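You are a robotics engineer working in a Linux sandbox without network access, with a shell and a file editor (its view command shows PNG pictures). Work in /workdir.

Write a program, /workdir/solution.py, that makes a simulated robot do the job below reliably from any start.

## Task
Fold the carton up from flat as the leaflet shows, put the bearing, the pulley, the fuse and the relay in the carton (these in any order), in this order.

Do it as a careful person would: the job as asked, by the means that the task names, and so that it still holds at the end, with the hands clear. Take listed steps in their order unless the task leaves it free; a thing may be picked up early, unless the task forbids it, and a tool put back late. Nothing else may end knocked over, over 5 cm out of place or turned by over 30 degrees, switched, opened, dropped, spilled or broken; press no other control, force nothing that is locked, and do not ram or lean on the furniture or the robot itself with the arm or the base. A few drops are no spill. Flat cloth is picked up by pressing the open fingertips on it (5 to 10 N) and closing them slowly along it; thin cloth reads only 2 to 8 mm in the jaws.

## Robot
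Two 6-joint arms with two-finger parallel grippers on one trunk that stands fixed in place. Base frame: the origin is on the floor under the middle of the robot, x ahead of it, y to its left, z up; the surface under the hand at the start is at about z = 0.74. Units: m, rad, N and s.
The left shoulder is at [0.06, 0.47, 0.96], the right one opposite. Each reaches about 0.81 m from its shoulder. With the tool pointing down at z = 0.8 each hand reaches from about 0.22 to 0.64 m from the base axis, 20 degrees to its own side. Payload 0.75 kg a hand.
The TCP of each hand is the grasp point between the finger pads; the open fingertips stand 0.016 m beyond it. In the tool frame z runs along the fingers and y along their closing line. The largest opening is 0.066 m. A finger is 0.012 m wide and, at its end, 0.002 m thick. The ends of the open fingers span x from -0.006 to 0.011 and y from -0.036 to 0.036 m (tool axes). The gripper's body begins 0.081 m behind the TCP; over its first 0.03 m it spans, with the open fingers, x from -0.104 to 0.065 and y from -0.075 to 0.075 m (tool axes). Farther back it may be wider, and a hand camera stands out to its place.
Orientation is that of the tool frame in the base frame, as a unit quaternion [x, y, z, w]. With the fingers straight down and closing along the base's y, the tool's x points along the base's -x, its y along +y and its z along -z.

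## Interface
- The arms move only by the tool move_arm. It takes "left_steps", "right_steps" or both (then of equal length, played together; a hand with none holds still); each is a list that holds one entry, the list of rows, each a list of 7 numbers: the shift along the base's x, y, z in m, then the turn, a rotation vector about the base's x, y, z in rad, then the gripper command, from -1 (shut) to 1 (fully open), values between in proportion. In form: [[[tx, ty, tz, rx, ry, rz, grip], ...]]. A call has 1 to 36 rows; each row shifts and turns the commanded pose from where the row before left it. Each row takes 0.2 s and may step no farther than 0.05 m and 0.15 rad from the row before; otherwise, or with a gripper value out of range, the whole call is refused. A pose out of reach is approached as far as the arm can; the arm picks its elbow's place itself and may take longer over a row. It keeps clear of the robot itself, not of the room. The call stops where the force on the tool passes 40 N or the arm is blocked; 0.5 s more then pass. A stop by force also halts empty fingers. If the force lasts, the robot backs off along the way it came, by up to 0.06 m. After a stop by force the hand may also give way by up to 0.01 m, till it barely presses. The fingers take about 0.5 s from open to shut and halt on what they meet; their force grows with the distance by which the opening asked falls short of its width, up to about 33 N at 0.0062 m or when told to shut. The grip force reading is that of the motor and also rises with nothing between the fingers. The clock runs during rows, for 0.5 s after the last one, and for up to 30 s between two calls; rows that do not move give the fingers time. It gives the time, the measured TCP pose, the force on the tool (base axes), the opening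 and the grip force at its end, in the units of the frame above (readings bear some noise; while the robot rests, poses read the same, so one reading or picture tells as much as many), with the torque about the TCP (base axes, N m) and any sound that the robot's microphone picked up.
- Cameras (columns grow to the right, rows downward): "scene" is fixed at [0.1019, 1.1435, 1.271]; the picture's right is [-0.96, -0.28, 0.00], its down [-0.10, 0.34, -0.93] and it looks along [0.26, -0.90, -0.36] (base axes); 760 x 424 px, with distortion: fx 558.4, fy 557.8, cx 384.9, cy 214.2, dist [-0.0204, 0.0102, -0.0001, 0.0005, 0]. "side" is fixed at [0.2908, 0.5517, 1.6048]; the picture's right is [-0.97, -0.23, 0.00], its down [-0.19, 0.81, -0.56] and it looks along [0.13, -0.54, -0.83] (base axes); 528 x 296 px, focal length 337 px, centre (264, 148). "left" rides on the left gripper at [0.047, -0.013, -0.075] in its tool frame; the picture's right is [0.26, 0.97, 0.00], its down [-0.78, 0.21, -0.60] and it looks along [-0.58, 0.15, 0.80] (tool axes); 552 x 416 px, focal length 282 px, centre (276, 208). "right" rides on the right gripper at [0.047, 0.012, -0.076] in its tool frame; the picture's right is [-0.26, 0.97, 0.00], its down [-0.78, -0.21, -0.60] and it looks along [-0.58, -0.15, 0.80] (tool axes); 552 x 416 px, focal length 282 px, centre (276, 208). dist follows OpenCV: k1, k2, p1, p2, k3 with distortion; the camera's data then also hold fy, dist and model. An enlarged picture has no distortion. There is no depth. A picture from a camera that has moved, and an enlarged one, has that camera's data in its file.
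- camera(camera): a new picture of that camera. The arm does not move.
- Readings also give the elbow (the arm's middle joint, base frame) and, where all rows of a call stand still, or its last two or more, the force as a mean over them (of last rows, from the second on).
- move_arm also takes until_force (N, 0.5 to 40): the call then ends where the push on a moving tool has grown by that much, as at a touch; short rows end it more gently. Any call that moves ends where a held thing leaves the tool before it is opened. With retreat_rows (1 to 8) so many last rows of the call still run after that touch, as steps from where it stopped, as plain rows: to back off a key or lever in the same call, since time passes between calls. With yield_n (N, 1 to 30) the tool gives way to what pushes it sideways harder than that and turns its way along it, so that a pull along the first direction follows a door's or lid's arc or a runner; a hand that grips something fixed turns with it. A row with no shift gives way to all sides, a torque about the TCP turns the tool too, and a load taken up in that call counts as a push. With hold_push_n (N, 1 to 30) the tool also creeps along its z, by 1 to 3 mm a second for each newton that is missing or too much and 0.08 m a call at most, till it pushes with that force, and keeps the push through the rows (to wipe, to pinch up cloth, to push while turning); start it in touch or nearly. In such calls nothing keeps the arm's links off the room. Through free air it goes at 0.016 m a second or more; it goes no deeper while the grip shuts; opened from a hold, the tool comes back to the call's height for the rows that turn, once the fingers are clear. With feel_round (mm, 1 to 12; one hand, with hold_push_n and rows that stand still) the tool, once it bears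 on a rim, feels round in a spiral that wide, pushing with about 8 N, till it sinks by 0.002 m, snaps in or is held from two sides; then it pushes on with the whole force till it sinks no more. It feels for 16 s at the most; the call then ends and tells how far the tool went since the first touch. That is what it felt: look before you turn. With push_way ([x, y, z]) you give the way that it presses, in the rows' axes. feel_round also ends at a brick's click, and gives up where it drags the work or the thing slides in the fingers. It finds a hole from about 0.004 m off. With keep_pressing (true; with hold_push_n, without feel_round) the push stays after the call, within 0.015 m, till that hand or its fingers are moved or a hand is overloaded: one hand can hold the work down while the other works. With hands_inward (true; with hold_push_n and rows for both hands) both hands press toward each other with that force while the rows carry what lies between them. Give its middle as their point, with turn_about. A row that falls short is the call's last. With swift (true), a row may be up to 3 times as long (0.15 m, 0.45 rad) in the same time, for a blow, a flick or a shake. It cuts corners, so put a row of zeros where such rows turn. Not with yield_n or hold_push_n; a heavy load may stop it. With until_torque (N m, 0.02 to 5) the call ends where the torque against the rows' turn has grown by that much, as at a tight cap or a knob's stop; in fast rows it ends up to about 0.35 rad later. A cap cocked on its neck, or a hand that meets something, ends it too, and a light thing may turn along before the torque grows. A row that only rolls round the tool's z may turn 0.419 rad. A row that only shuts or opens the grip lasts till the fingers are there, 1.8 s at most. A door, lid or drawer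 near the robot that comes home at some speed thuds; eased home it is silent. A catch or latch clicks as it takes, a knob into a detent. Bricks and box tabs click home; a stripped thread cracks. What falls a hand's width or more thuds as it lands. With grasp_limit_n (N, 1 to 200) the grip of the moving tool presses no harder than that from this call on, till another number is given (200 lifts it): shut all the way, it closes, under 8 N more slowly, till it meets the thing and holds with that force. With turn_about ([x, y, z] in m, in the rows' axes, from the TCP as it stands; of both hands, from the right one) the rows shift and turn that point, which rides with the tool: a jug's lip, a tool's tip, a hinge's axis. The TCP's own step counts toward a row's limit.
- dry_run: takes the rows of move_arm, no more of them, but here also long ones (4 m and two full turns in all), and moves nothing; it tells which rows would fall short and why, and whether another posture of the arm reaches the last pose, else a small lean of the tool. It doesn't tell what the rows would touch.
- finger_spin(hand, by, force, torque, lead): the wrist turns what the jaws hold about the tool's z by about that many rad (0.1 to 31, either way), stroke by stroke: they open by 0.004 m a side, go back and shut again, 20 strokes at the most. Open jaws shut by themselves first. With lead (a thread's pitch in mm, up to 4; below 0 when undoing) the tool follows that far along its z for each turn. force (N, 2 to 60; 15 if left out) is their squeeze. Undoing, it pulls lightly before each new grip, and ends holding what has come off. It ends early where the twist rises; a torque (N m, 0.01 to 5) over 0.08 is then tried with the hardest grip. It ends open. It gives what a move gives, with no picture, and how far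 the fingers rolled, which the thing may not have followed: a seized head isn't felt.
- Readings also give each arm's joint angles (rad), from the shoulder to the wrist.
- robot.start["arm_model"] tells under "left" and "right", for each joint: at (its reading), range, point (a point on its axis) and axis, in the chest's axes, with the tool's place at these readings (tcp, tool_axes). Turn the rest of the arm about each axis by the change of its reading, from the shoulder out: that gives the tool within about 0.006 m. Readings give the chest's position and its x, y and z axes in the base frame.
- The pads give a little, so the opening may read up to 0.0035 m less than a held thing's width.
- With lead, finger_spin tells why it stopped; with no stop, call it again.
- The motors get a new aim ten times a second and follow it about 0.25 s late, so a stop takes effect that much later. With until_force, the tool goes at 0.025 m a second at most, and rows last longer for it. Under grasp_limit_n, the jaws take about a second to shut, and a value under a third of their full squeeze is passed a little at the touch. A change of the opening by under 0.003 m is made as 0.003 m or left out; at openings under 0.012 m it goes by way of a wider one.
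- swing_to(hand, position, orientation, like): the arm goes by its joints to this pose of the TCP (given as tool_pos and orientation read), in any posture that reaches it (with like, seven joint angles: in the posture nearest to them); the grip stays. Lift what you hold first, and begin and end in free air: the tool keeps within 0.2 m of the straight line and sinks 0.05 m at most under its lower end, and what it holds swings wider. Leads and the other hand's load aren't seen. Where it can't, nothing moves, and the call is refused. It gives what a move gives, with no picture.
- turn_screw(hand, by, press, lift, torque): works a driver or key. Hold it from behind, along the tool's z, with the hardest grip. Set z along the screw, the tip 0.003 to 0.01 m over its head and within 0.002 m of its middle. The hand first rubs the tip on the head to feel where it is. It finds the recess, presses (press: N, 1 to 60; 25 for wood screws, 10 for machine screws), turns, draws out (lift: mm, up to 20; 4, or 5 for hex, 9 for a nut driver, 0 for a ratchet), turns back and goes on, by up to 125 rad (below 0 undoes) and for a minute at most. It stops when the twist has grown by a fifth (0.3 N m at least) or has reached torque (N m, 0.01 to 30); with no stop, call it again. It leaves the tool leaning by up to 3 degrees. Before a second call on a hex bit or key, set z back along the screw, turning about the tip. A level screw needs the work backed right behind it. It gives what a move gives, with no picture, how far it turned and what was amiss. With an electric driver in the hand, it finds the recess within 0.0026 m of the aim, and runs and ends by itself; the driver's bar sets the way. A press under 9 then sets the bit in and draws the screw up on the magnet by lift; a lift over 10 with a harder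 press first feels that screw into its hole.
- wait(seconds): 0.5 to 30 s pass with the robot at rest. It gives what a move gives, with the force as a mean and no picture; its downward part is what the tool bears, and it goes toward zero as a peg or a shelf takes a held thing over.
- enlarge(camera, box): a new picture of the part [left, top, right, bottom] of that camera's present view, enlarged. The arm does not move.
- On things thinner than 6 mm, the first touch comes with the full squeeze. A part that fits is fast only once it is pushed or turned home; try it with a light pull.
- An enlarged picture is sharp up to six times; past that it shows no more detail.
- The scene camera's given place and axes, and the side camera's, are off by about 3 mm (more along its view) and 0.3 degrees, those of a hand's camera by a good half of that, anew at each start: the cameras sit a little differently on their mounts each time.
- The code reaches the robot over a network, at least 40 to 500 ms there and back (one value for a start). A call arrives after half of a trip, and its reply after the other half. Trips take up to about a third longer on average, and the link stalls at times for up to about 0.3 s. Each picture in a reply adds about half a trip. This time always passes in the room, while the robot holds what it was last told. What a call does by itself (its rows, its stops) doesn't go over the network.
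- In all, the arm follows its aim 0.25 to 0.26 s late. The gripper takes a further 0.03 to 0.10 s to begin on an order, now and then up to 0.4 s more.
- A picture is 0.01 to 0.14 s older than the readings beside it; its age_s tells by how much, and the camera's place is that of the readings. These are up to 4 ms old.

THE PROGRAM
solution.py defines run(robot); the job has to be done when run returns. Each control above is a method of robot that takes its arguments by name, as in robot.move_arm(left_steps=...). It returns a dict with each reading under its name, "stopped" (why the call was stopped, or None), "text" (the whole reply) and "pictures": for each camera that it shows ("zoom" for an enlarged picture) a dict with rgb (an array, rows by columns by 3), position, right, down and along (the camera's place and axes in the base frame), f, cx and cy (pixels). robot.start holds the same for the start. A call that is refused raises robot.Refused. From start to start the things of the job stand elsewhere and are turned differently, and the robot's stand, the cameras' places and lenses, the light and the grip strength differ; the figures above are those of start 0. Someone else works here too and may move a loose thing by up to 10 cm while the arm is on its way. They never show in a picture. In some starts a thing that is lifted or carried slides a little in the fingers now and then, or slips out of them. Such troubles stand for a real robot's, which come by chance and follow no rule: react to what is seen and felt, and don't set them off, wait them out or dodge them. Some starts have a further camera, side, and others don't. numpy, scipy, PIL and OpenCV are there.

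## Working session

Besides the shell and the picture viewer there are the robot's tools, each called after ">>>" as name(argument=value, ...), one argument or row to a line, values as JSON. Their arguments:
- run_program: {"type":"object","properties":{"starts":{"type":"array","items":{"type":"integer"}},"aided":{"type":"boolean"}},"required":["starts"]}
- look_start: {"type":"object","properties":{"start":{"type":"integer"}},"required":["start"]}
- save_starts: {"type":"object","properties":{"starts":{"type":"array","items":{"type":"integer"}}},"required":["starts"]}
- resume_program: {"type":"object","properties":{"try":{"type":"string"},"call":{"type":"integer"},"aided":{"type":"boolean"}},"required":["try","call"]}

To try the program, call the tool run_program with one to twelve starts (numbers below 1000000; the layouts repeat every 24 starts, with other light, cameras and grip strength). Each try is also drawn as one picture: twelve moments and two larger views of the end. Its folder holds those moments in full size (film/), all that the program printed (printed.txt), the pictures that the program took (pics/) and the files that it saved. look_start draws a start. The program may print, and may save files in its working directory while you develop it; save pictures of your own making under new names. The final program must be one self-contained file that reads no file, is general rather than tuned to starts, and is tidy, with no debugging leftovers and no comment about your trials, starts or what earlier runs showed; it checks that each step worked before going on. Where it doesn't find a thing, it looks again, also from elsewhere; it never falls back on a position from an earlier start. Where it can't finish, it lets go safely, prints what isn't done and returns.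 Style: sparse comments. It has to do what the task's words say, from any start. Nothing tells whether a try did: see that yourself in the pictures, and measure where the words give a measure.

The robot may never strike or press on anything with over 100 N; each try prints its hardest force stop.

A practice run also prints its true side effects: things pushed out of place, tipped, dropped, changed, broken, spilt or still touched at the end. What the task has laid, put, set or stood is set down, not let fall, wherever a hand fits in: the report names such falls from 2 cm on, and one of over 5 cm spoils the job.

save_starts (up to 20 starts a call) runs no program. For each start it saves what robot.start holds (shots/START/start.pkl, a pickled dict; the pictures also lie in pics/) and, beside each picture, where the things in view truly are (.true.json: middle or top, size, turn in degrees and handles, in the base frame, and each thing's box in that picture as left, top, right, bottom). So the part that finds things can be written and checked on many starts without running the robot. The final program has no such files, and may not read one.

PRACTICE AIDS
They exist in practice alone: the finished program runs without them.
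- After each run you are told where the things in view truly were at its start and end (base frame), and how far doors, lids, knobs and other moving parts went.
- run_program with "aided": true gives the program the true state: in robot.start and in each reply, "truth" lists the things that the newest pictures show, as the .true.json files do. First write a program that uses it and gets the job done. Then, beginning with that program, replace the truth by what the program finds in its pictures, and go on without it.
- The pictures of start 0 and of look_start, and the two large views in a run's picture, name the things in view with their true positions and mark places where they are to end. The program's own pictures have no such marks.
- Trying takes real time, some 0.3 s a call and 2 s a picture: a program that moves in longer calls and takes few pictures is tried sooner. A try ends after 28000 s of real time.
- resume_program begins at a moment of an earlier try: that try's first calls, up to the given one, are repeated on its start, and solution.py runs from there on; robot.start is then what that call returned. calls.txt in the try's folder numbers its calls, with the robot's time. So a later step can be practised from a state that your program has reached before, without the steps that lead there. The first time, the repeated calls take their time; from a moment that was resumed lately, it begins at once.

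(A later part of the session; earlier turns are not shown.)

View /workdir/v/a.png

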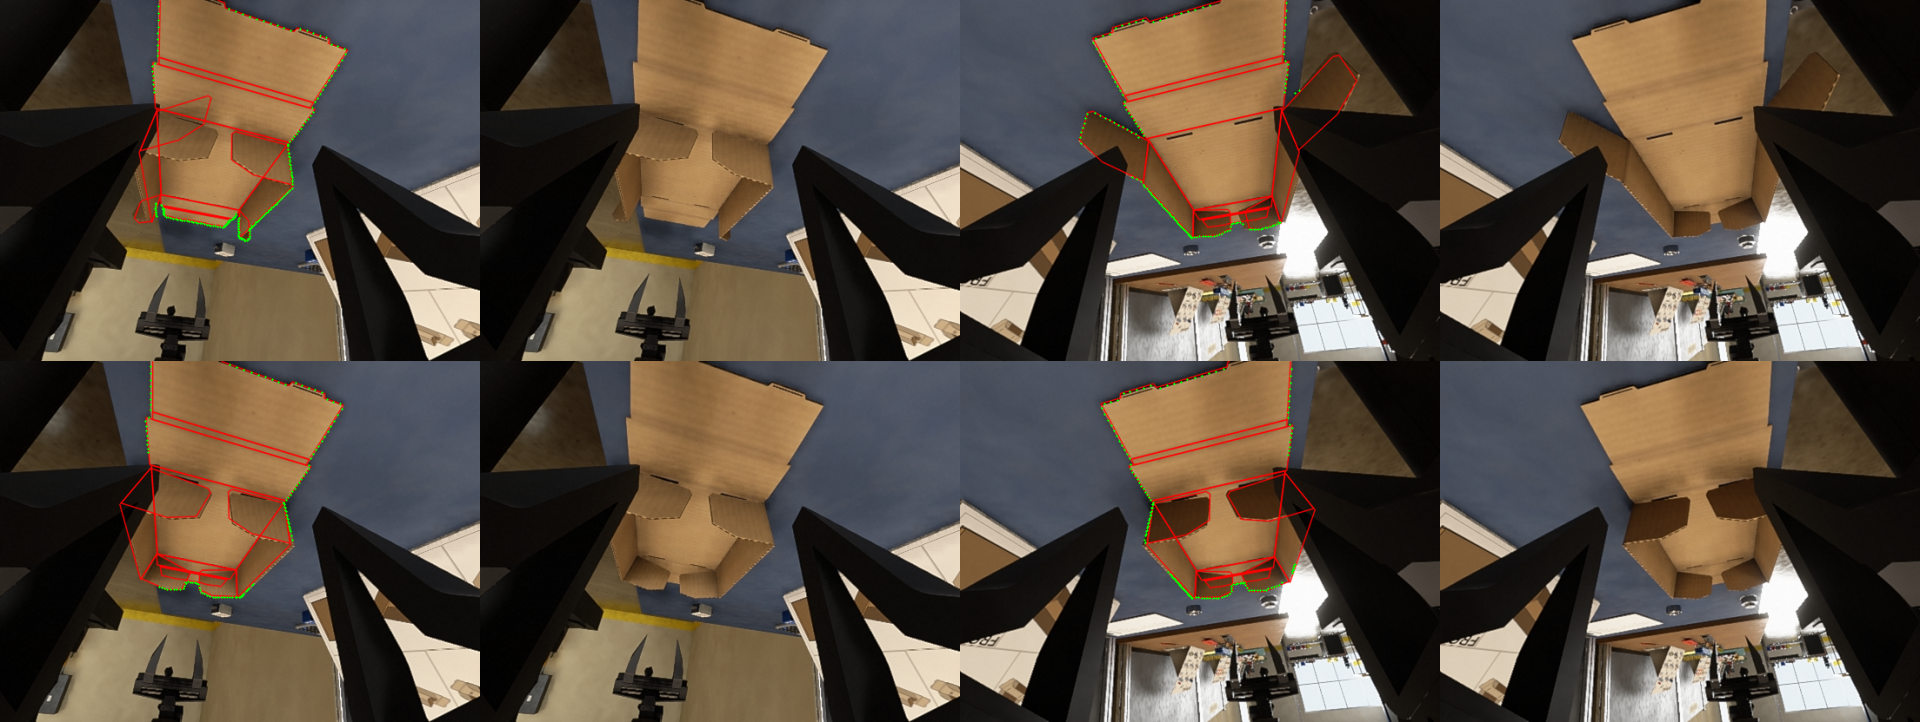

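```bash
cd /workdir && wc -l src/*.py && cat src/a_base.py src/c_robot.py
```

```text
  208 src/a_base.py
  369 src/b_vision.py
  145 src/c_robot.py
   83 src/d_bench.py
  324 src/e_fold.py
  178 src/f_parts.py
   24 src/g_run.py
 1331 total
"""Folds a roll-end tray carton from its flat blank and puts four parts in it."""
import itertools
import re

import cv2
import numpy as np
from scipy.ndimage import map_coordinates
from scipy.optimize import least_squares
from scipy.spatial.transform import Rotation

X, Y, Z = np.eye(3)
NONE = np.zeros(3)
TABLE = 0.74
OPEN = 0.066
ALOFT = np.array([-np.inf, -np.inf, TABLE + 0.125])


class Setback(Exception):
    """A step did not go as planned."""


def sin(degrees):
    return np.sin(np.radians(degrees))


def cos(degrees):
    return np.cos(np.radians(degrees))


def tan(degrees):
    return np.tan(np.radians(degrees))


def norm(vector):
    return float(np.linalg.norm(vector))


def unit(vector):
    return np.asarray(vector, float) / max(norm(vector), 1e-9)


def turn(vector):
    return Rotation.from_rotvec(vector).as_matrix()


def turn_of(matrix):
    return Rotation.from_matrix(matrix).as_rotvec()


def tool_axes(along, closing):
    z = unit(along)
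    y = unit(closing - (closing @ z) * z)
    return np.column_stack([np.cross(y, z), y, z])


def facing(heading, lean):
    """Fingers down and closing across the heading; the hand, with its camera behind it, leans back by this much."""
    return tool_axes(-Z + tan(lean) * heading, np.cross(Z, heading))


def fingertip(axes, width, finger):
    """From the TCP to the end of the finger on the side of the vector `finger`, or to the middle."""
    side = 0 if finger is None else np.sign(axes[:, 1] @ finger)
    return axes @ [0.003, side * width / 2, 0.016]


def tip_at(point, axes, width, finger=None):
    return point - fingertip(axes, width, finger), axes, width


STAY = (None, None, None)


class Arm:
    """Kinematics of one arm, and commands that allow for its soft, sticky joints."""

    JOINTS = [0, 1, 3, 4, 5, 6]
    STICTION = np.array([1.7, 0, 6, 2.5, 3.8, 2.5]) / 1000
    LOADED_STICTION = np.array([0, 0.75, 0, 0, 0, 0])
    STIFFNESS = np.array([90, 250, 270, 60, 90, 10.0])
    SAG = np.array([0, 2.26, 2.05, 2.5, 3, 0]) / 1000
    MOST_LOAD = np.array([0.05, 0.012, 0.012, 0.02, 0.02, 0.02])

    def __init__(self, start, name):
        model = start["arm_model"][name]
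        chest, origin = np.array(start["chest axes"]).T, np.array(start["chest position"])
        self.name, self.side = name, 1 if name == "right" else -1
        self.home = np.array(model["at"])[self.JOINTS]
        self.limits = np.array(model["range"])[self.JOINTS]
        self.points = np.array(model["point"])[self.JOINTS] @ chest.T + origin
        self.axes = np.array([unit(chest @ model["axis"][j]) for j in self.JOINTS])
        self.tcp = chest @ model["tcp"] + origin
        self.tool = Rotation.from_matrix(chest @ np.array(model["tool_axes"]).T).as_matrix()
        self.offset, self.mount = np.zeros(6), np.zeros(6)
        self.bias, self.heading = np.zeros(6), np.zeros(6)
        self.relax()
        self.read(start)
        self.halt(OPEN)

    def halt(self, width):
        """At the start and after a stop, the arm is told to stay where it is."""
        self.aim, self.width, self.command = self.q.copy(), width, self.forward(self.q - self.sag(self.q))[:2]

    def read(self, reply):
        position = np.array(reply[self.name + "_tool_pos"])
        axes = Rotation.from_quat(reply[self.name + "_orientation"]).as_matrix()
        self.reading = position, axes
        self.opening = reply[self.name + "_opening"]
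        self.force = np.array(reply[self.name + "_ft_force"])
        # The pose reads finer than the joint angles do.
        q = np.array(reply[self.name + "_joint angles"])[self.JOINTS]
        p, r, jacobian, _ = self.forward(q)
        weight = np.repeat([1e4, 1e3], 3)
        a, miss = jacobian * weight[:, None], np.r_[position - p, turn_of(axes @ r.T)] * weight
        self.q = q + np.linalg.solve(a.T @ a + np.eye(6) / 0.002 ** 2, a.T @ miss)

    def forward(self, q):
        r, t, axes, points = np.eye(3), NONE, [], []
        for axis, point, step in zip(self.axes, self.points, turn(self.axes * (q - self.home)[:, None])):
            axes.append(r @ axis)
            points.append(r @ point + t)
            r, t = r @ step, t + r @ (point - step @ point)
        p, axes, points = r @ self.tcp + t, np.array(axes), np.array(points)
        return p, r @ self.tool, np.vstack([np.cross(axes, p - points).T, axes.T]), points

    def inverse(self, position, axes, q):
        weight = np.repeat([1, 0.2], 3)
        for _ in range(60):
            p, r, jacobian, _ = self.forward(q + self.offset)
            a, miss = jacobian * weight[:, None], np.r_[position - p, turn_of(axes @ r.T)] * weight
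            if norm(miss) < 1e-4:
                break
            step = np.linalg.solve(a.T @ a + 1e-4 * np.eye(6), a.T @ miss)
            q = np.clip(q + step / max(1, abs(step).max() / 0.3), *self.limits.T)
        if norm(miss) > 1e-3:
            raise Setback(f"the {self.name} hand does not reach {np.round(position, 2)}")
        return q

    def sag(self, q):
        p, r, jacobian, points = self.forward(q)
        torque = np.zeros(6)
        for mass, centre, n in (0.8, points[1:3].mean(0), 2), (0.9, points[3], 3), (0.9, p - 0.11 * r[:, 2], 6):
            torque[:n] += np.sum(jacobian[3:].T[:n] * np.cross(centre - points[:n], -9.81 * mass * Z), 1)
        return torque * self.SAG

    def pose(self):
        return self.forward(self.q + self.offset)[:2]

    def target(self):
        return self.forward(self.aim + self.offset)[:2]

    def tip(self, finger=None):
        position, axes = self.pose()
        return position + fingertip(axes, self.opening, finger)

    def away(self, point):
        return unit((point - self.points[1]) * [1, 1, 0])

    def span(self, point):
        return norm((point - self.points[1])[:2])

    def stretch(self, position, axes):
        """Distance from the shoulder to the wrist at this pose of the tool."""
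        return norm(position - 0.2 * axes[:, 2] - self.points[1])

    def relax(self):
        self.push, self.load, self.holding = NONE, np.zeros(6), False

    def learn(self, moved):
        """Makes up for the miss after a move in free air. A gross one means that the robot has changed its command."""
        if norm(self.pose()[0] - self.target()[0]) > 0.009:
            self.command = self.command_for(self.q)
        else:
            self.bias += 0.2 * moved * np.clip(self.aim - self.q, -0.008, 0.008)

    def strain(self):
        """Leans harder into a load that holds the hand back."""
        self.load = np.clip(self.load + 0.5 * (self.aim - self.q), -self.MOST_LOAD, self.MOST_LOAD)

    def plan(self, way, step, swing):
        """Joint angles and openings along straight lines through (position, axes, width); None keeps one."""
        (p, r), q, width, stations = self.target(), self.aim, self.width, []
        for position, axes, wanted in way:
            position, axes = p if position is None else position, r if axes is None else axes
            wanted, twist = width if wanted is None else wanted, turn_of(axes @ r.T)
            n = max(1, int(np.ceil(max(norm(position - p) / step, norm(twist) / swing) - 1e-6)))
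            for t in np.arange(1, n + 1) / n:
                q = self.inverse(p + t * (position - p), turn(t * twist) @ r, q)
                stations.append((q, width + t * (wanted - width)))
            p, r, width = position, axes, wanted
        return stations

    def effort(self, q):
        return self.forward(q)[2][:3].T @ self.push / self.STIFFNESS

    def command_for(self, q):
        """The pose to ask for so that the arm, heading as it is, comes to q and pushes with self.push there."""
        sag = self.sag(q)
        stiction = (self.STICTION + self.LOADED_STICTION * abs(sag)) * self.heading
        return self.forward(q + stiction + self.effort(q) + self.bias + self.load - sag)[:2]

    def commands(self, stations):
        last, poses = self.aim.copy(), []
        for q, _ in stations:
            moved = abs(q - last) > 0.0015
            self.heading[moved], last[moved] = np.sign(q - last)[moved], q[moved]
            poses.append(self.command_for(q))
        return poses


def sidewise(arm, u, lean, tilt=0):
    """Fingers down and closing across the carton; the hand leans out to its own end, and by tilt away from the robot."""
    v = np.cross(Z, u)
    return tool_axes(-Z - arm.side * tan(lean) * u - tan(tilt) / cos(lean) * v, -arm.side * v)


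def endwise(arm, u, lean, tilt=0):
    """As sidewise, but closing along the carton."""
    return tool_axes(-Z - arm.side * tan(lean) * u - tan(tilt) * np.cross(Z, u), -u)


def aimed_at(point, axes, distance, width=OPEN):
    """The pose from which the hand's camera sees the point clear of the fingers."""
    return point - axes @ (distance * unit([-0.27, 0, 0.96]) + [0.047, 0, -0.075]), axes, width


class Rig:
    """Both arms and their cameras."""

    def __init__(self, robot):
        self.robot = robot
        self.left, self.right = self.arms = Arm(robot.start, "left"), Arm(robot.start, "right")
        self.clicks, self.views = 0, {}

    def other(self, arm):
        return self.left if arm is self.right else self.right

    def take(self, reply):
        for arm in self.arms:
            arm.read(reply)
        self.views.clear()
        self.clicks += sum(line.count("click") for line in reply["text"].split("\n") if line.startswith("heard"))
        return reply

    def view(self, arm):
        return View(self.robot.camera(camera=arm.name)["pictures"][arm.name], arm)

    def move(self, ways, step=0.035, swing=0.12, free=False, carrying=False):
        """Moves each arm of `ways` along its way. In free air the arms learn how far they miss."""
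        before = {arm: arm.q.copy() for arm in ways}
        plans = {arm: arm.plan(ways.get(arm, [STAY]), step, swing) for arm in self.arms if arm in ways or arm.holding}
        length = max(map(len, plans.values()))
        plans = {arm: plan + plan[-1:] * (length - len(plan)) for arm, plan in plans.items()}
        poses = {arm: arm.commands(plan) for arm, plan in plans.items()}
        done = 0
        while done < length:
            done = self.send(plans, poses, done, carrying)
        for arm in ways if free else ():
            arm.learn(abs(arm.q - before[arm]) > 0.01)

    def travel(self, goals, carrying=False):
        """Takes each hand up, over and down to its goal, a list of poses."""
        ways = {}
        for arm, way in goals.items():
            arm.relax()
            (here, axes), (there, turned, width) = arm.target(), way[0]
            ways[arm] = [(np.maximum(here, ALOFT), axes, None), (np.maximum(there, ALOFT), turned, width), *way, STAY]
        self.move(ways, free=True, carrying=carrying)

    def send(self, plans, poses, first, carrying):
        """Plays as many stations from `first` on as one call takes; gives the next one to play."""
        rows, stations = {arm: [] for arm in plans}, []
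        for index in range(first, len(next(iter(plans.values())))):
            steps = {arm: np.r_[poses[arm][index][0] - arm.command[0], turn_of(poses[arm][index][1] @ arm.command[1].T)]
                     for arm in plans}
            n = int(np.ceil(max(max(norm(s[:3]) / 0.049, norm(s[3:]) / 0.148, 0.1) for s in steps.values())))
            if len(stations) + n > 36:
                break
            stations += [index] * n
            for arm, step in steps.items():
                arm.command, (arm.aim, arm.width) = poses[arm][index], plans[arm][index]
                rows[arm] += [[*map(float, step / n), float(np.clip(2 * arm.width / OPEN - 1, -1, 1))]] * n
        try:
            reply = self.take(self.robot.move_arm(**{arm.name + "_steps": [rows[arm]] for arm in rows}))
        except self.robot.Refused as refusal:
            raise Setback(f"a move was refused: {refusal}")
        reason = reply["stopped"]
        if not reason:
            return stations[-1] + 1
        row = re.search(r"row (\d+)", reason)
        reached = stations[min(int(row.group(1)), len(stations)) - 1] if row else first
        for arm in self.arms:
            if arm in plans or arm.name in reason:
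                arm.halt(plans[arm][reached][1] if arm in plans else arm.width)
        # Card that brushes both fingers passes for a held thing.
        if "left the tool" in reason and not carrying:
            return reached
        raise Setback(reason.split(";")[0])

    def touch_down(self, poses, force):
        """Lowers the hands to these poses and pushes down until the force reads this much; that stays on as their load."""
        ways = {arm: [pose] for arm, pose in poses.items()}
        while ways:
            for arm in ways:
                arm.push = arm.push - np.clip(force - arm.force[2], 2.5, 5) * Z
            self.move(ways, step=0.005)
            ways = {arm: [STAY] for arm in ways if arm.force[2] < force - 2 and norm(arm.push) < 45}
        for arm in poses:
            if arm.force[2] < 0.6 * force:
                raise Setback("a fingertip found nothing to stand on")
            position, axes = arm.target()
            standing = arm.inverse(np.r_[position[:2], arm.pose()[0][2]], axes, arm.aim)
            arm.aim, arm.load, arm.push = standing, arm.aim + arm.effort(arm.aim) - standing, NONE


class Sighting:
    """Where one hand's camera saw the flat blank, in the camera's own axes, and how surely."""

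    def __init__(self, carton, view, state, matches):
        (axes, *_), (origin, *_) = carton.frames(state)
        panel, points, pixels, normal = matches
        self.view, self.mark = view, points.mean(0)
        middle = origin + axes @ self.mark
        self.seen = view.axes.T @ (middle - view.position), view.axes.T @ axes
        spokes = carton.placed(state, panel, points) - middle
        shown = [view.project(middle + view.axes @ d[:3] + spokes @ turn(view.axes @ d[3:]).T) for d in 1e-5 * np.eye(7, 6, -1)]
        slope = np.sum((np.array(shown[1:]) - shown[0]) * normal, 2) / 1.5e-5
        self.weight = np.linalg.inv(np.linalg.cholesky(np.linalg.inv(slope @ slope.T) + np.diag([7e-4] * 3 + [2e-3] * 3) ** 2))

    def misfit(self, axes, origin):
        view = self.view
        return self.weight @ np.r_[self.seen[0] - view.axes.T @ (origin + axes @ self.mark - view.position),
                                   turn_of(self.seen[1] @ axes.T @ view.axes)]


def calibrate(arms, carton, sightings):
    """Finds the joints' zero errors, the cameras' seats and the blank's pose that agree with all sightings."""
    spread = np.tile([0.025, 0.015, 0.015, 0.04, 0.03, 0.03] + [0.0012] * 3 + [0.003] * 3, len(arms))

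    def errors(guess):
        state = {**carton.state, **dict(zip(carton.POSE, guess[:3] * [0.01, 0.01, 1] + pose))}
        (axes, *_), (origin, *_) = carton.frames(state)
        for arm, values in zip(arms, (guess[3:] * spread).reshape(-1, 12)):
            arm.offset, arm.mount = values[:6], values[6:]
        for s in sightings:
            s.view.place(s.view.arm.offset, s.view.arm.mount)
        return state, np.array([s.misfit(axes, origin) for s in sightings]).reshape(-1, 6)

    pose = np.array([carton[key] for key in carton.POSE])
    fit = least_squares(lambda guess: np.r_[errors(guess)[1].ravel(), guess[3:], guess[:3] / 2],
                        np.zeros(3 + len(spread)), loss="soft_l1", f_scale=2, ftol=1e-4)
    carton.state, misses = errors(fit.x)
    return np.linalg.norm(misses, axis=1)
```

```bash
cd /workdir && cat src/b_vision.py
```

```text
class View:
    """A picture with its camera, and its pixels sorted into card (1), table (-1) and the rest (0)."""

    def __init__(self, picture, arm=None):
        self.picture, self.arm = picture, arm
        self.position = np.array(picture["position"])
        self.axes = np.column_stack([picture["right"], picture["down"], picture["along"]])
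        if arm:
            position, axes = arm.reading
            self.q, self.on_tool = arm.q.copy(), (axes.T @ (self.position - position), axes.T @ self.axes)
            self.place(arm.offset, arm.mount)
        self.rgb = cv2.GaussianBlur(picture["rgb"].astype(np.float32), (0, 0), 0.8)
        red, blue, self.light = self.rgb[..., 0], self.rgb[..., 2], self.rgb.max(2)
        self.warmth = red - blue
        chroma = cv2.GaussianBlur(self.warmth / (red + blue + 10), (0, 0), 0.7)
        lit = self.light > 55
        cool = lit & (chroma < np.percentile(chroma[lit], 5) + 0.1)
        # Overexposure takes the colour out.
        self.chroma = chroma - min(np.median(chroma[cool]), -0.03) + np.interp(red, [240, 252], [0, 0.09])
        self.level = np.median(self.light[cool])
        card = (self.chroma > np.where(self.light > 0.62 * self.level, 0.28, 0.45)) & (self.light > 0.25 * self.level)
        self.open = 1 - self.fingers() if arm else np.ones(card.shape, np.uint8)
        self.kind = (card - ((self.chroma < 0.13) & (self.light > 0.3 * self.level)) * 1.0) * self.open
        self.telling = abs(self.kind)

    def fingers(self):
        (position, axes), half = self.arm.pose(), self.arm.opening / 2
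        corners = np.array([*itertools.product((-0.002, 0.01), (half - 0.001, half + 0.003), [0.017]),
                            *itertools.product((-0.028, 0.026), (half + 0.003, half + 0.033), [-0.056])])
        mask = np.zeros(self.light.shape, np.uint8)
        for side in SIDES:
            cv2.fillConvexPoly(mask, cv2.convexHull(np.int32(self.project(position + corners * (1, side, 1) @ axes.T))), 1)
        return cv2.dilate(mask, np.ones((7, 7)))

    def place(self, offset, mount):
        position, axes = self.arm.forward(self.q + offset)[:2]
        self.position = position + axes @ (self.on_tool[0] + mount[:3])
        self.axes = axes @ turn(mount[3:]) @ self.on_tool[1]

    def project(self, points):
        c, local = self.picture, (points - self.position) @ self.axes
        depth = np.maximum(local[..., 2], 0.01)
        x, y = local[..., 0] / depth, local[..., 1] / depth
        if "dist" in c:
            k1, k2, p1, p2, k3 = c["dist"]
            r = np.minimum(x * x + y * y, 1.5)
            gain = 1 + r * (k1 + r * (k2 + r * k3))
            x, y = x * gain + 2 * p1 * x * y + p2 * (r + 2 * x * x), y * gain + 2 * p2 * x * y + p1 * (r + 2 * y * y)
        return np.stack([c["cx"] + c["f"] * x, c["cy"] + c.get("fy", c["f"]) * y], -1) - 0.5

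    def ground(self, pixel, height):
        """The point at this height over the table that a hand's camera shows at the pixel."""
        c = self.picture
        ray = (pixel + 0.5 - [c["cx"], c["cy"]]) / c["f"] @ self.axes[:, :2].T + self.axes[:, 2]
        return self.position + ray * (TABLE + height - self.position[2]) / np.minimum(ray[..., 2:], -0.01)

    def within(self, edge):
        """The floor before the table's edge is coloured much like card, so an outline may be lost on it."""
        self.telling[self.ground(np.indices(self.kind.shape)[::-1].transpose(1, 2, 0), 0)[..., 0] < edge + 0.004] = 0
        return self

    @staticmethod
    def sample(image, pixels, order=0, outside=0.0):
        return map_coordinates(image, [pixels[..., 1], pixels[..., 0]], order=order, cval=outside)

    def card_ends(self, inside, outside):
        """Whether card at the first pixels gives way to table or to shade at the second."""
        shade = self.sample(self.light, outside) < 0.5 * self.sample(self.light, inside) * self.sample(self.open, outside)
        return (self.sample(self.kind, inside) > 0) & ((self.sample(self.kind, outside) < 0) | shade)

    def kind_at(self, points):
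        return self.sample(self.kind, self.project(points))

    def near(self):
        return np.linalg.norm(GRID - self.position, axis=-1) < 0.55

    def cover(self, polygons):
        mask = np.zeros(self.light.shape, np.uint8)
        for corners in polygons:
            cv2.fillPoly(mask, [np.clip(self.project(corners), -4000, 4000).round().astype(np.int32)], 1)
        return mask


# The blank's own axes: u along it to the robot's right, v across it away from the robot.
THICK = 0.003
WALL_AT, WALL = 0.077, 0.057
EAR_AT, EAR = 0.1147, 0.0718
END_AT, END, END_TOP, FLAP_EDGE = 0.118, 0.0573, 0.0073, 0.238
SIDES = (-1, 1)


def blank_panels():
    """name: (parent, a point of the crease, its axis, outline), lengths in mm."""
    def both(half):
        return half + [(u, -v) for u, v in half[::-1]]

    panels = {"base": (None, (0, 0), Z, both([(-118, 77), (118, 77)]))}
    for sv in SIDES:
        panels["wall", sv] = ("base", (0, 77 * sv), sv * X,
                              np.array([(-114.7, 77), (-114.7, 133.8), (114.7, 133.8), (114.7, 77)]) * (1, sv))
        for su in SIDES:
            ear = [(114.7, 78.5), (114.7, 131.8), (162, 129), (186.5, 116.5), (186.5, 83), (182, 78.5)]
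            panels["ear", su, sv] = (("wall", sv), (114.7 * su, 0), -su * Y, np.array(ear) * (su, sv))
    for su in SIDES:
        parent = "base"
        inner = [(182.6, 72.7), (238, 70.3), (238, 54), (241, 53), (241, 27), (238, 26)]
        for name, half in (("outer", [(118, 78.5), (175.3, 78.5)]), ("top", [(175.3, 73), (182.6, 72.7)]),
                           ("inner", inner)):
            panels[name, su] = (parent, (half[0][0] * su, 0), -su * Y, np.array(both(half)) * (su, 1))
            parent = name, su
    return panels


def between(crease, low, high):
    return [{crease: angle} for angle in range(low, high + 1, 5)]


def end_shapes(side):
    """Ways in which an end may stand, the last of them closed."""
    shapes = [(outer, bend - max(bend - 60, 0) / 2, max(bend - 60, 0) / 2) for outer in range(0, 67, 6) for bend in range(0, 151, 6)]
    return [dict(zip([("outer", side), ("top", side), ("inner", side)], shape)) for shape in shapes + [(90, 85, 95)]]


class Carton:
    """The carton's pose and crease angles (m and degrees), fitted to its outline in pictures."""

    PANELS = blank_panels()
    POSE = {"x": 1.0, "y": 1.0, "yaw": 300.0}

    def __init__(self):
        self.state = dict.fromkeys(["x", "y", "yaw", "z", "roll", "pitch"] + list(self.PANELS), 0.0)
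        self.corners = [np.c_[np.array(p[3]) / 1000, np.zeros(len(p[3]))] for p in self.PANELS.values()]
        marks = []
        for index, corners in enumerate(self.corners):
            following = np.roll(corners, -1, 0)
            sense = np.sign(np.cross(corners, following)[:, 2].sum())
            for a, b in zip(corners, following):
                n = int(norm(b - a) / 0.005) if norm(b - a) > 0.008 else 0
                marks += [(index, a + (k + 0.5) / n * (b - a), sense * np.cross(unit(b - a), Z)) for k in range(n)]
        self.panel, self.marks, self.outward = map(np.array, zip(*marks))

    def __getitem__(self, key):
        return self.state[key]

    @property
    def u(self):
        return np.array([sin(self["yaw"]), -cos(self["yaw"]), 0])

    @property
    def v(self):
        return np.cross(Z, self.u)

    def point(self, u, v, height):
        return np.array([self["x"], self["y"], TABLE + height]) + u * self.u + v * self.v

    def local(self, point):
        return (point - self.point(0, 0, 0)) @ np.column_stack([self.u, self.v, Z])

    def holds(self, point):
        return (abs(self.local(point)[..., :2]) < [0.1, 0.066]).all(-1)

    def frames(self, state):
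        frames = {None: (turn(np.radians([state["roll"], state["pitch"], 0])) @ turn(np.radians(state["yaw"] - 90) * Z),
                         np.array([state["x"], state["y"], TABLE + THICK / 2 + state["z"]]))}
        folds = turn([np.radians(state[name]) * panel[2] for name, panel in self.PANELS.items()])
        for fold, (name, (parent, crease, _, _)) in zip(folds, self.PANELS.items()):
            (r, t), crease = frames[parent], np.array([*crease, 0]) / 1000
            frames[name] = r @ fold, t + r @ (crease - fold @ crease)
        return tuple(map(np.array, zip(*list(frames.values())[1:])))

    def polygons(self, state):
        return [corners @ r.T + t for corners, r, t in zip(self.corners, *self.frames(state))]

    def placed(self, state, panel, points):
        r, t = self.frames(state)
        return np.einsum("nij,nj->ni", r[panel], points) + t[panel]

    def probes(self, state, margin, every=1):
        """Points just inside and just outside the panels' edges."""
        panel, marks, out = self.panel[::every], self.marks[::every], self.outward[::every] * margin
        return self.placed(state, np.r_[panel, panel], np.r_[marks - out, marks + out]).reshape(2, -1, 3)

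    @staticmethod
    def support(views, probes):
        total = 0
        for view in views:
            inside, outside = view.project(probes)
            total = total + (np.minimum(view.sample(view.kind, inside), 0) + view.card_ends(inside, outside)).sum(-1)
        return total

    def search_pose(self, views, state, reach, swing, step):
        shifts = np.array([(x, y, 0) for x, y in itertools.product(np.arange(-reach, reach + 1e-6, step), repeat=2)])
        best = -np.inf, state
        for yaw in state["yaw"] + np.linspace(-swing, swing, 2 * int(np.ceil(swing / step / 300)) + 1):
            probes = self.probes({**state, "yaw": yaw}, step, 2)
            score = self.support(views, probes[:, None] + shifts[:, None]) - np.linalg.norm(shifts, axis=1) * 20
            x, y, _ = shifts[score.argmax()]
            if score.max() > best[0]:
                best = score.max(), {**state, "x": state["x"] + x, "y": state["y"] + y, "yaw": yaw}
        return best[1]

    def search_creases(self, views, state, choices):
        """The state with the best of these settings of its creases."""
        trials = [{**state, **choice} for choice in choices]
        score = self.support(views, np.stack([self.probes(trial, 0.004) for trial in trials], 1))
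        return trials[np.argmax(score - [sum(abs(c[key] - state[key]) for key in c) / 100 for c in choices])]

    def find_edges(self, view, state, reach):
        """Matches for the outline's marks: panel, point on it, pixel, normal. Also the count in clear view."""
        r = self.frames(state)[0][self.panel]
        middle, out = self.placed(state, self.panel, self.marks), np.einsum("nij,nj->ni", r, self.outward)
        facing = np.sign(np.sum(r[..., 2] * (view.position - middle), 1))
        cut_seen = np.sum(out * (view.position - middle), 1) > 0
        rise = (facing * np.where(cut_seen, 0.3, 1) * THICK / 2)[:, None]
        points = middle + rise * r[..., 2]
        pixels = view.project(points)
        along = view.project(points + 1e-3 * np.cross(r[..., 2], out)) - pixels
        normal = along[:, ::-1] * (1, -1) / np.maximum(np.linalg.norm(along, axis=1, keepdims=True), 1e-6)
        normal *= np.sign(np.sum(normal * (view.project(points + 1e-3 * out) - pixels), 1))[:, None]
        outline = view.sample(view.cover(self.polygons(state)), pixels + 3 * normal, outside=1) == 0
        shifts = np.arange(-reach, reach + 0.1, 0.25)

        def line(shift):
            return pixels[:, None] + (shifts + shift)[:, None] * normal[:, None]

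        drop = (view.sample(view.warmth, line(-1), 1) - view.sample(view.warmth, line(1), 1)) * view.card_ends(line(-3), line(4.5))
        best = (drop * np.exp(-0.5 * (shifts / reach) ** 2)).argmax(1)
        good = outline & (drop.max(1) > 8) & (best > 0) & (best < len(shifts) - 1)
        clear = outline & (view.sample(view.telling, pixels - 3 * normal) * view.sample(view.telling, pixels + 4 * normal) > 0)
        matches = self.panel, self.marks + rise * Z, pixels + shifts[best, None] * normal, normal
        return [m[good] for m in matches], int((clear | good).sum())

    def misfit(self, view, state, matches):
        panel, points, pixels, normal = matches
        return np.sum((view.project(self.placed(state, panel, points)) - pixels) * normal, 1)

    def refine(self, views, state, freedom, reaches):
        """The best state, with each key of `freedom` held about that near to where it is; matches; their share."""
        start, scale = np.array([state[key] for key in freedom]), np.array(list(freedom.values()))
        size = np.array([0.001 if key in ("x", "y", "z") else 1.0 for key in freedom])

        def changed(step):
            return {**state, **dict(zip(freedom, start + step * size))}

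        def errors(step):
            now = changed(step)
            return np.concatenate([self.misfit(v, now, m) for v, (m, _) in zip(views, found)])

        step = np.zeros(len(start))
        for reach in reaches:
            found = [self.find_edges(view, changed(step), reach) for view in views]
            for _ in range(3):
                miss = errors(step)
                slope = np.array([errors(step + 0.05 * e) - miss for e in np.eye(len(step))]).T / 0.05
                weight, prior = 0.15 / (1 + (miss / max(0.7, reach / 5)) ** 2), (size / scale) ** 2
                step = step - np.linalg.solve((slope.T * weight) @ slope + np.diag(prior),
                                              (slope.T * weight) @ miss + prior * step)
        close = int((abs(errors(step)) < 1.5).sum())
        return changed(step), [m for m, _ in found], close / max(60, sum(n for _, n in found))

    def fit(self, views, doubts, held):
        """Takes the pose and the creases in doubt from the views, if they agree with an outline."""
        creases = {key: 20 for choices in doubts for key in choices[0]}
        pose = {"x": 0.0002, "y": 0.0002, "yaw": 0.1} if held else self.POSE
        freedom = {**pose, **dict.fromkeys(list(self.PANELS)[1:], 3), **creases, "z": 0.001, "roll": 0.4, "pitch": 0.4}
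        for reach, swing in [(0, 0)] if held else [(0.02, 8), (0.13, 45)]:
            state = self.state
            for again in False, True:
                for choices in doubts:
                    state = self.search_creases(views, state, choices)
                if reach and not again:
                    state = self.refine(views, self.search_pose(views, state, reach, swing, 0.01), self.POSE, (16, 8, 5))[0]
            state, _, share = self.refine(views, state, freedom, (8, 5, 3, 3))
            if share > 0.7:
                self.state.update({key: state[key] for key in [*self.POSE, *creases]})
                return True
        return False


def disc(radius, *heights):
    return np.array([(radius * cos(a), radius * sin(a), h) for a in range(0, 360, 15) for h in heights]) / 1000


def block(length, width, *heights):
    return np.array(list(itertools.product((-length / 2, length / 2), (-width / 2, width / 2), heights))) / 1000


CELL = 0.004
GRID = np.stack(np.meshgrid(np.arange(0.12, 0.86, CELL), np.arange(-0.7, 0.7, CELL), [TABLE], indexing="ij"), -1)[:, :, 0]


def around(image, radius):
    """Means over discs of GRID."""
    n = round(radius / CELL)
    kernel = np.hypot(*np.mgrid[-n:n + 1, -n:n + 1]) <= n
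    return cv2.filter2D(image.astype(np.float32), -1, kernel / kernel.sum())


class Part:
    """A loose part: its body, what may stick out of that, and where it was last seen."""

    def __init__(self, name, colour, body, trim):
        self.name, self.colour, self.body, self.trim = name, colour, body, trim
        self.round = len(body) > 8
        self.place, self.yaw = None, 0.0

    def match(self, view, evidence, place, yaw, reach):
        """How well the silhouette fits near this place, and where."""
        body, trim = (view.project(place + shape @ turn(np.radians(yaw) * Z).T) for shape in (self.body, self.trim))
        middle = place + self.body.mean(0)
        scale = view.picture["f"] / norm(middle - view.position)
        half, reach, centre = int(0.065 * scale), int(reach * scale), view.project(middle)
        mask = np.zeros((2, 2 * half + 1, 2 * half + 1), np.uint8)
        for layer, pixels in zip(mask, (body, trim)):
            cv2.fillConvexPoly(layer, cv2.convexHull(np.int32(np.clip(pixels - centre + half, -999, 999) * 16)), 1, shift=4)
        depth, gap = (cv2.distanceTransform(m, cv2.DIST_L2, 3) for m in (mask[0], 1 - mask[0]))
        inside = mask[0] * np.where(depth < 0.005 * scale, 1, 0.3)
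        rim = (gap > 1.5) & (gap < 1.5 + 0.006 * scale) & (mask[1] == 0)
        template = (inside / inside.sum() - rim / max(rim.sum(), 1)).astype(np.float32) / 2
        size = 2 * (half + reach) + 1
        crop = cv2.warpAffine(evidence, np.c_[np.eye(2), half + reach - centre], (size, size))
        _, score, _, best = cv2.minMaxLoc(cv2.matchTemplate(crop, template, cv2.TM_CCORR))
        return score, view.ground(centre + best - reach, middle[2] - TABLE) - self.body.mean(0), yaw

    def fit(self, view, evidence, place):
        best = 0, place, 0
        for turns, reach in (range(0, 180, 15), 0.016), (range(-9, 10, 3), 0.006):
            best = max((self.match(view, evidence, best[1], best[2] + t, reach) for t in ([0] if self.round else turns)),
                       key=lambda fit: fit[0])
        band, rim = (np.median(view.sample(view.light, view.project(best[1] + disc(r, 20.5)), 1)) for r in (17.5, 22))
        mistaken = self.round and (band < 0.7 * rim) != (self.name == "bearing")
        return best[0] - 0.3 * mistaken, *best[1:]


def parts():
    return [Part("bearing", "pale", disc(23.5, 20.5), disc(24.5, 0, 20)),
            Part("pulley", "pale", np.r_[disc(25, 20), disc(14, 31)], disc(26, 0, 20)),
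            Part("relay", "blue", block(43, 34, 0, 32), block(76, 34, 0, 32)),
            Part("fuse", "pale", block(50, 40, 0, 29), block(82, 17, 10, 19))]


def colours(view):
    """How far each pixel of a hand's camera speaks for a blue part and for a pale one. The fingers say nothing."""
    dark = (view.light < 0.62 * view.level) & (view.chroma > 0.08)
    blue = np.where(dark, 0.2, np.interp(view.chroma, [-0.14, -0.07, 0.08, 0.12, 0.3, 0.38], [1, -1, -1, 0.2, 0.2, -0.7]))
    pale = np.interp(view.chroma, [0.06, 0.12, 0.3, 0.38], [-1, 1, 1, -1])
    patches = cv2.connectedComponents(cv2.morphologyEx(np.uint8(dark), cv2.MORPH_OPEN, np.ones((5, 5))))[1]
    clear = ~(np.isin(patches, patches[-1]) & (patches > 0))
    return {"blue": np.float32(cv2.morphologyEx(blue, cv2.MORPH_CLOSE, np.ones((7, 7))) * clear), "pale": np.float32(pale * clear)}


def spot_parts(view, parts):
    """{part: (score, place, yaw)} for those that this view of a hand's camera shows on the table."""
    found = {}
    for colour, evidence in colours(view).items():
        above = view.sample(evidence, view.project(GRID + 0.018 * Z)) > 0.3
        promise = (around(above, 0.02) - 1.4 * around(above, 0.056)) * view.near()
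        for _ in range(10):
            cell = np.unravel_index(promise.argmax(), promise.shape)
            if promise[cell] < 0.15:
                break
            promise[np.linalg.norm(GRID - GRID[cell], axis=-1) < 0.04] = 0
            fits = {p: p.fit(view, evidence, GRID[cell]) for p in parts if p.colour == colour}
            part = max(fits, key=lambda p: fits[p][0])
            if fits[part][0] > found.get(part, [0.66 if colour == "pale" else 0.52])[0]:
                found[part] = fits[part]
    return found
```

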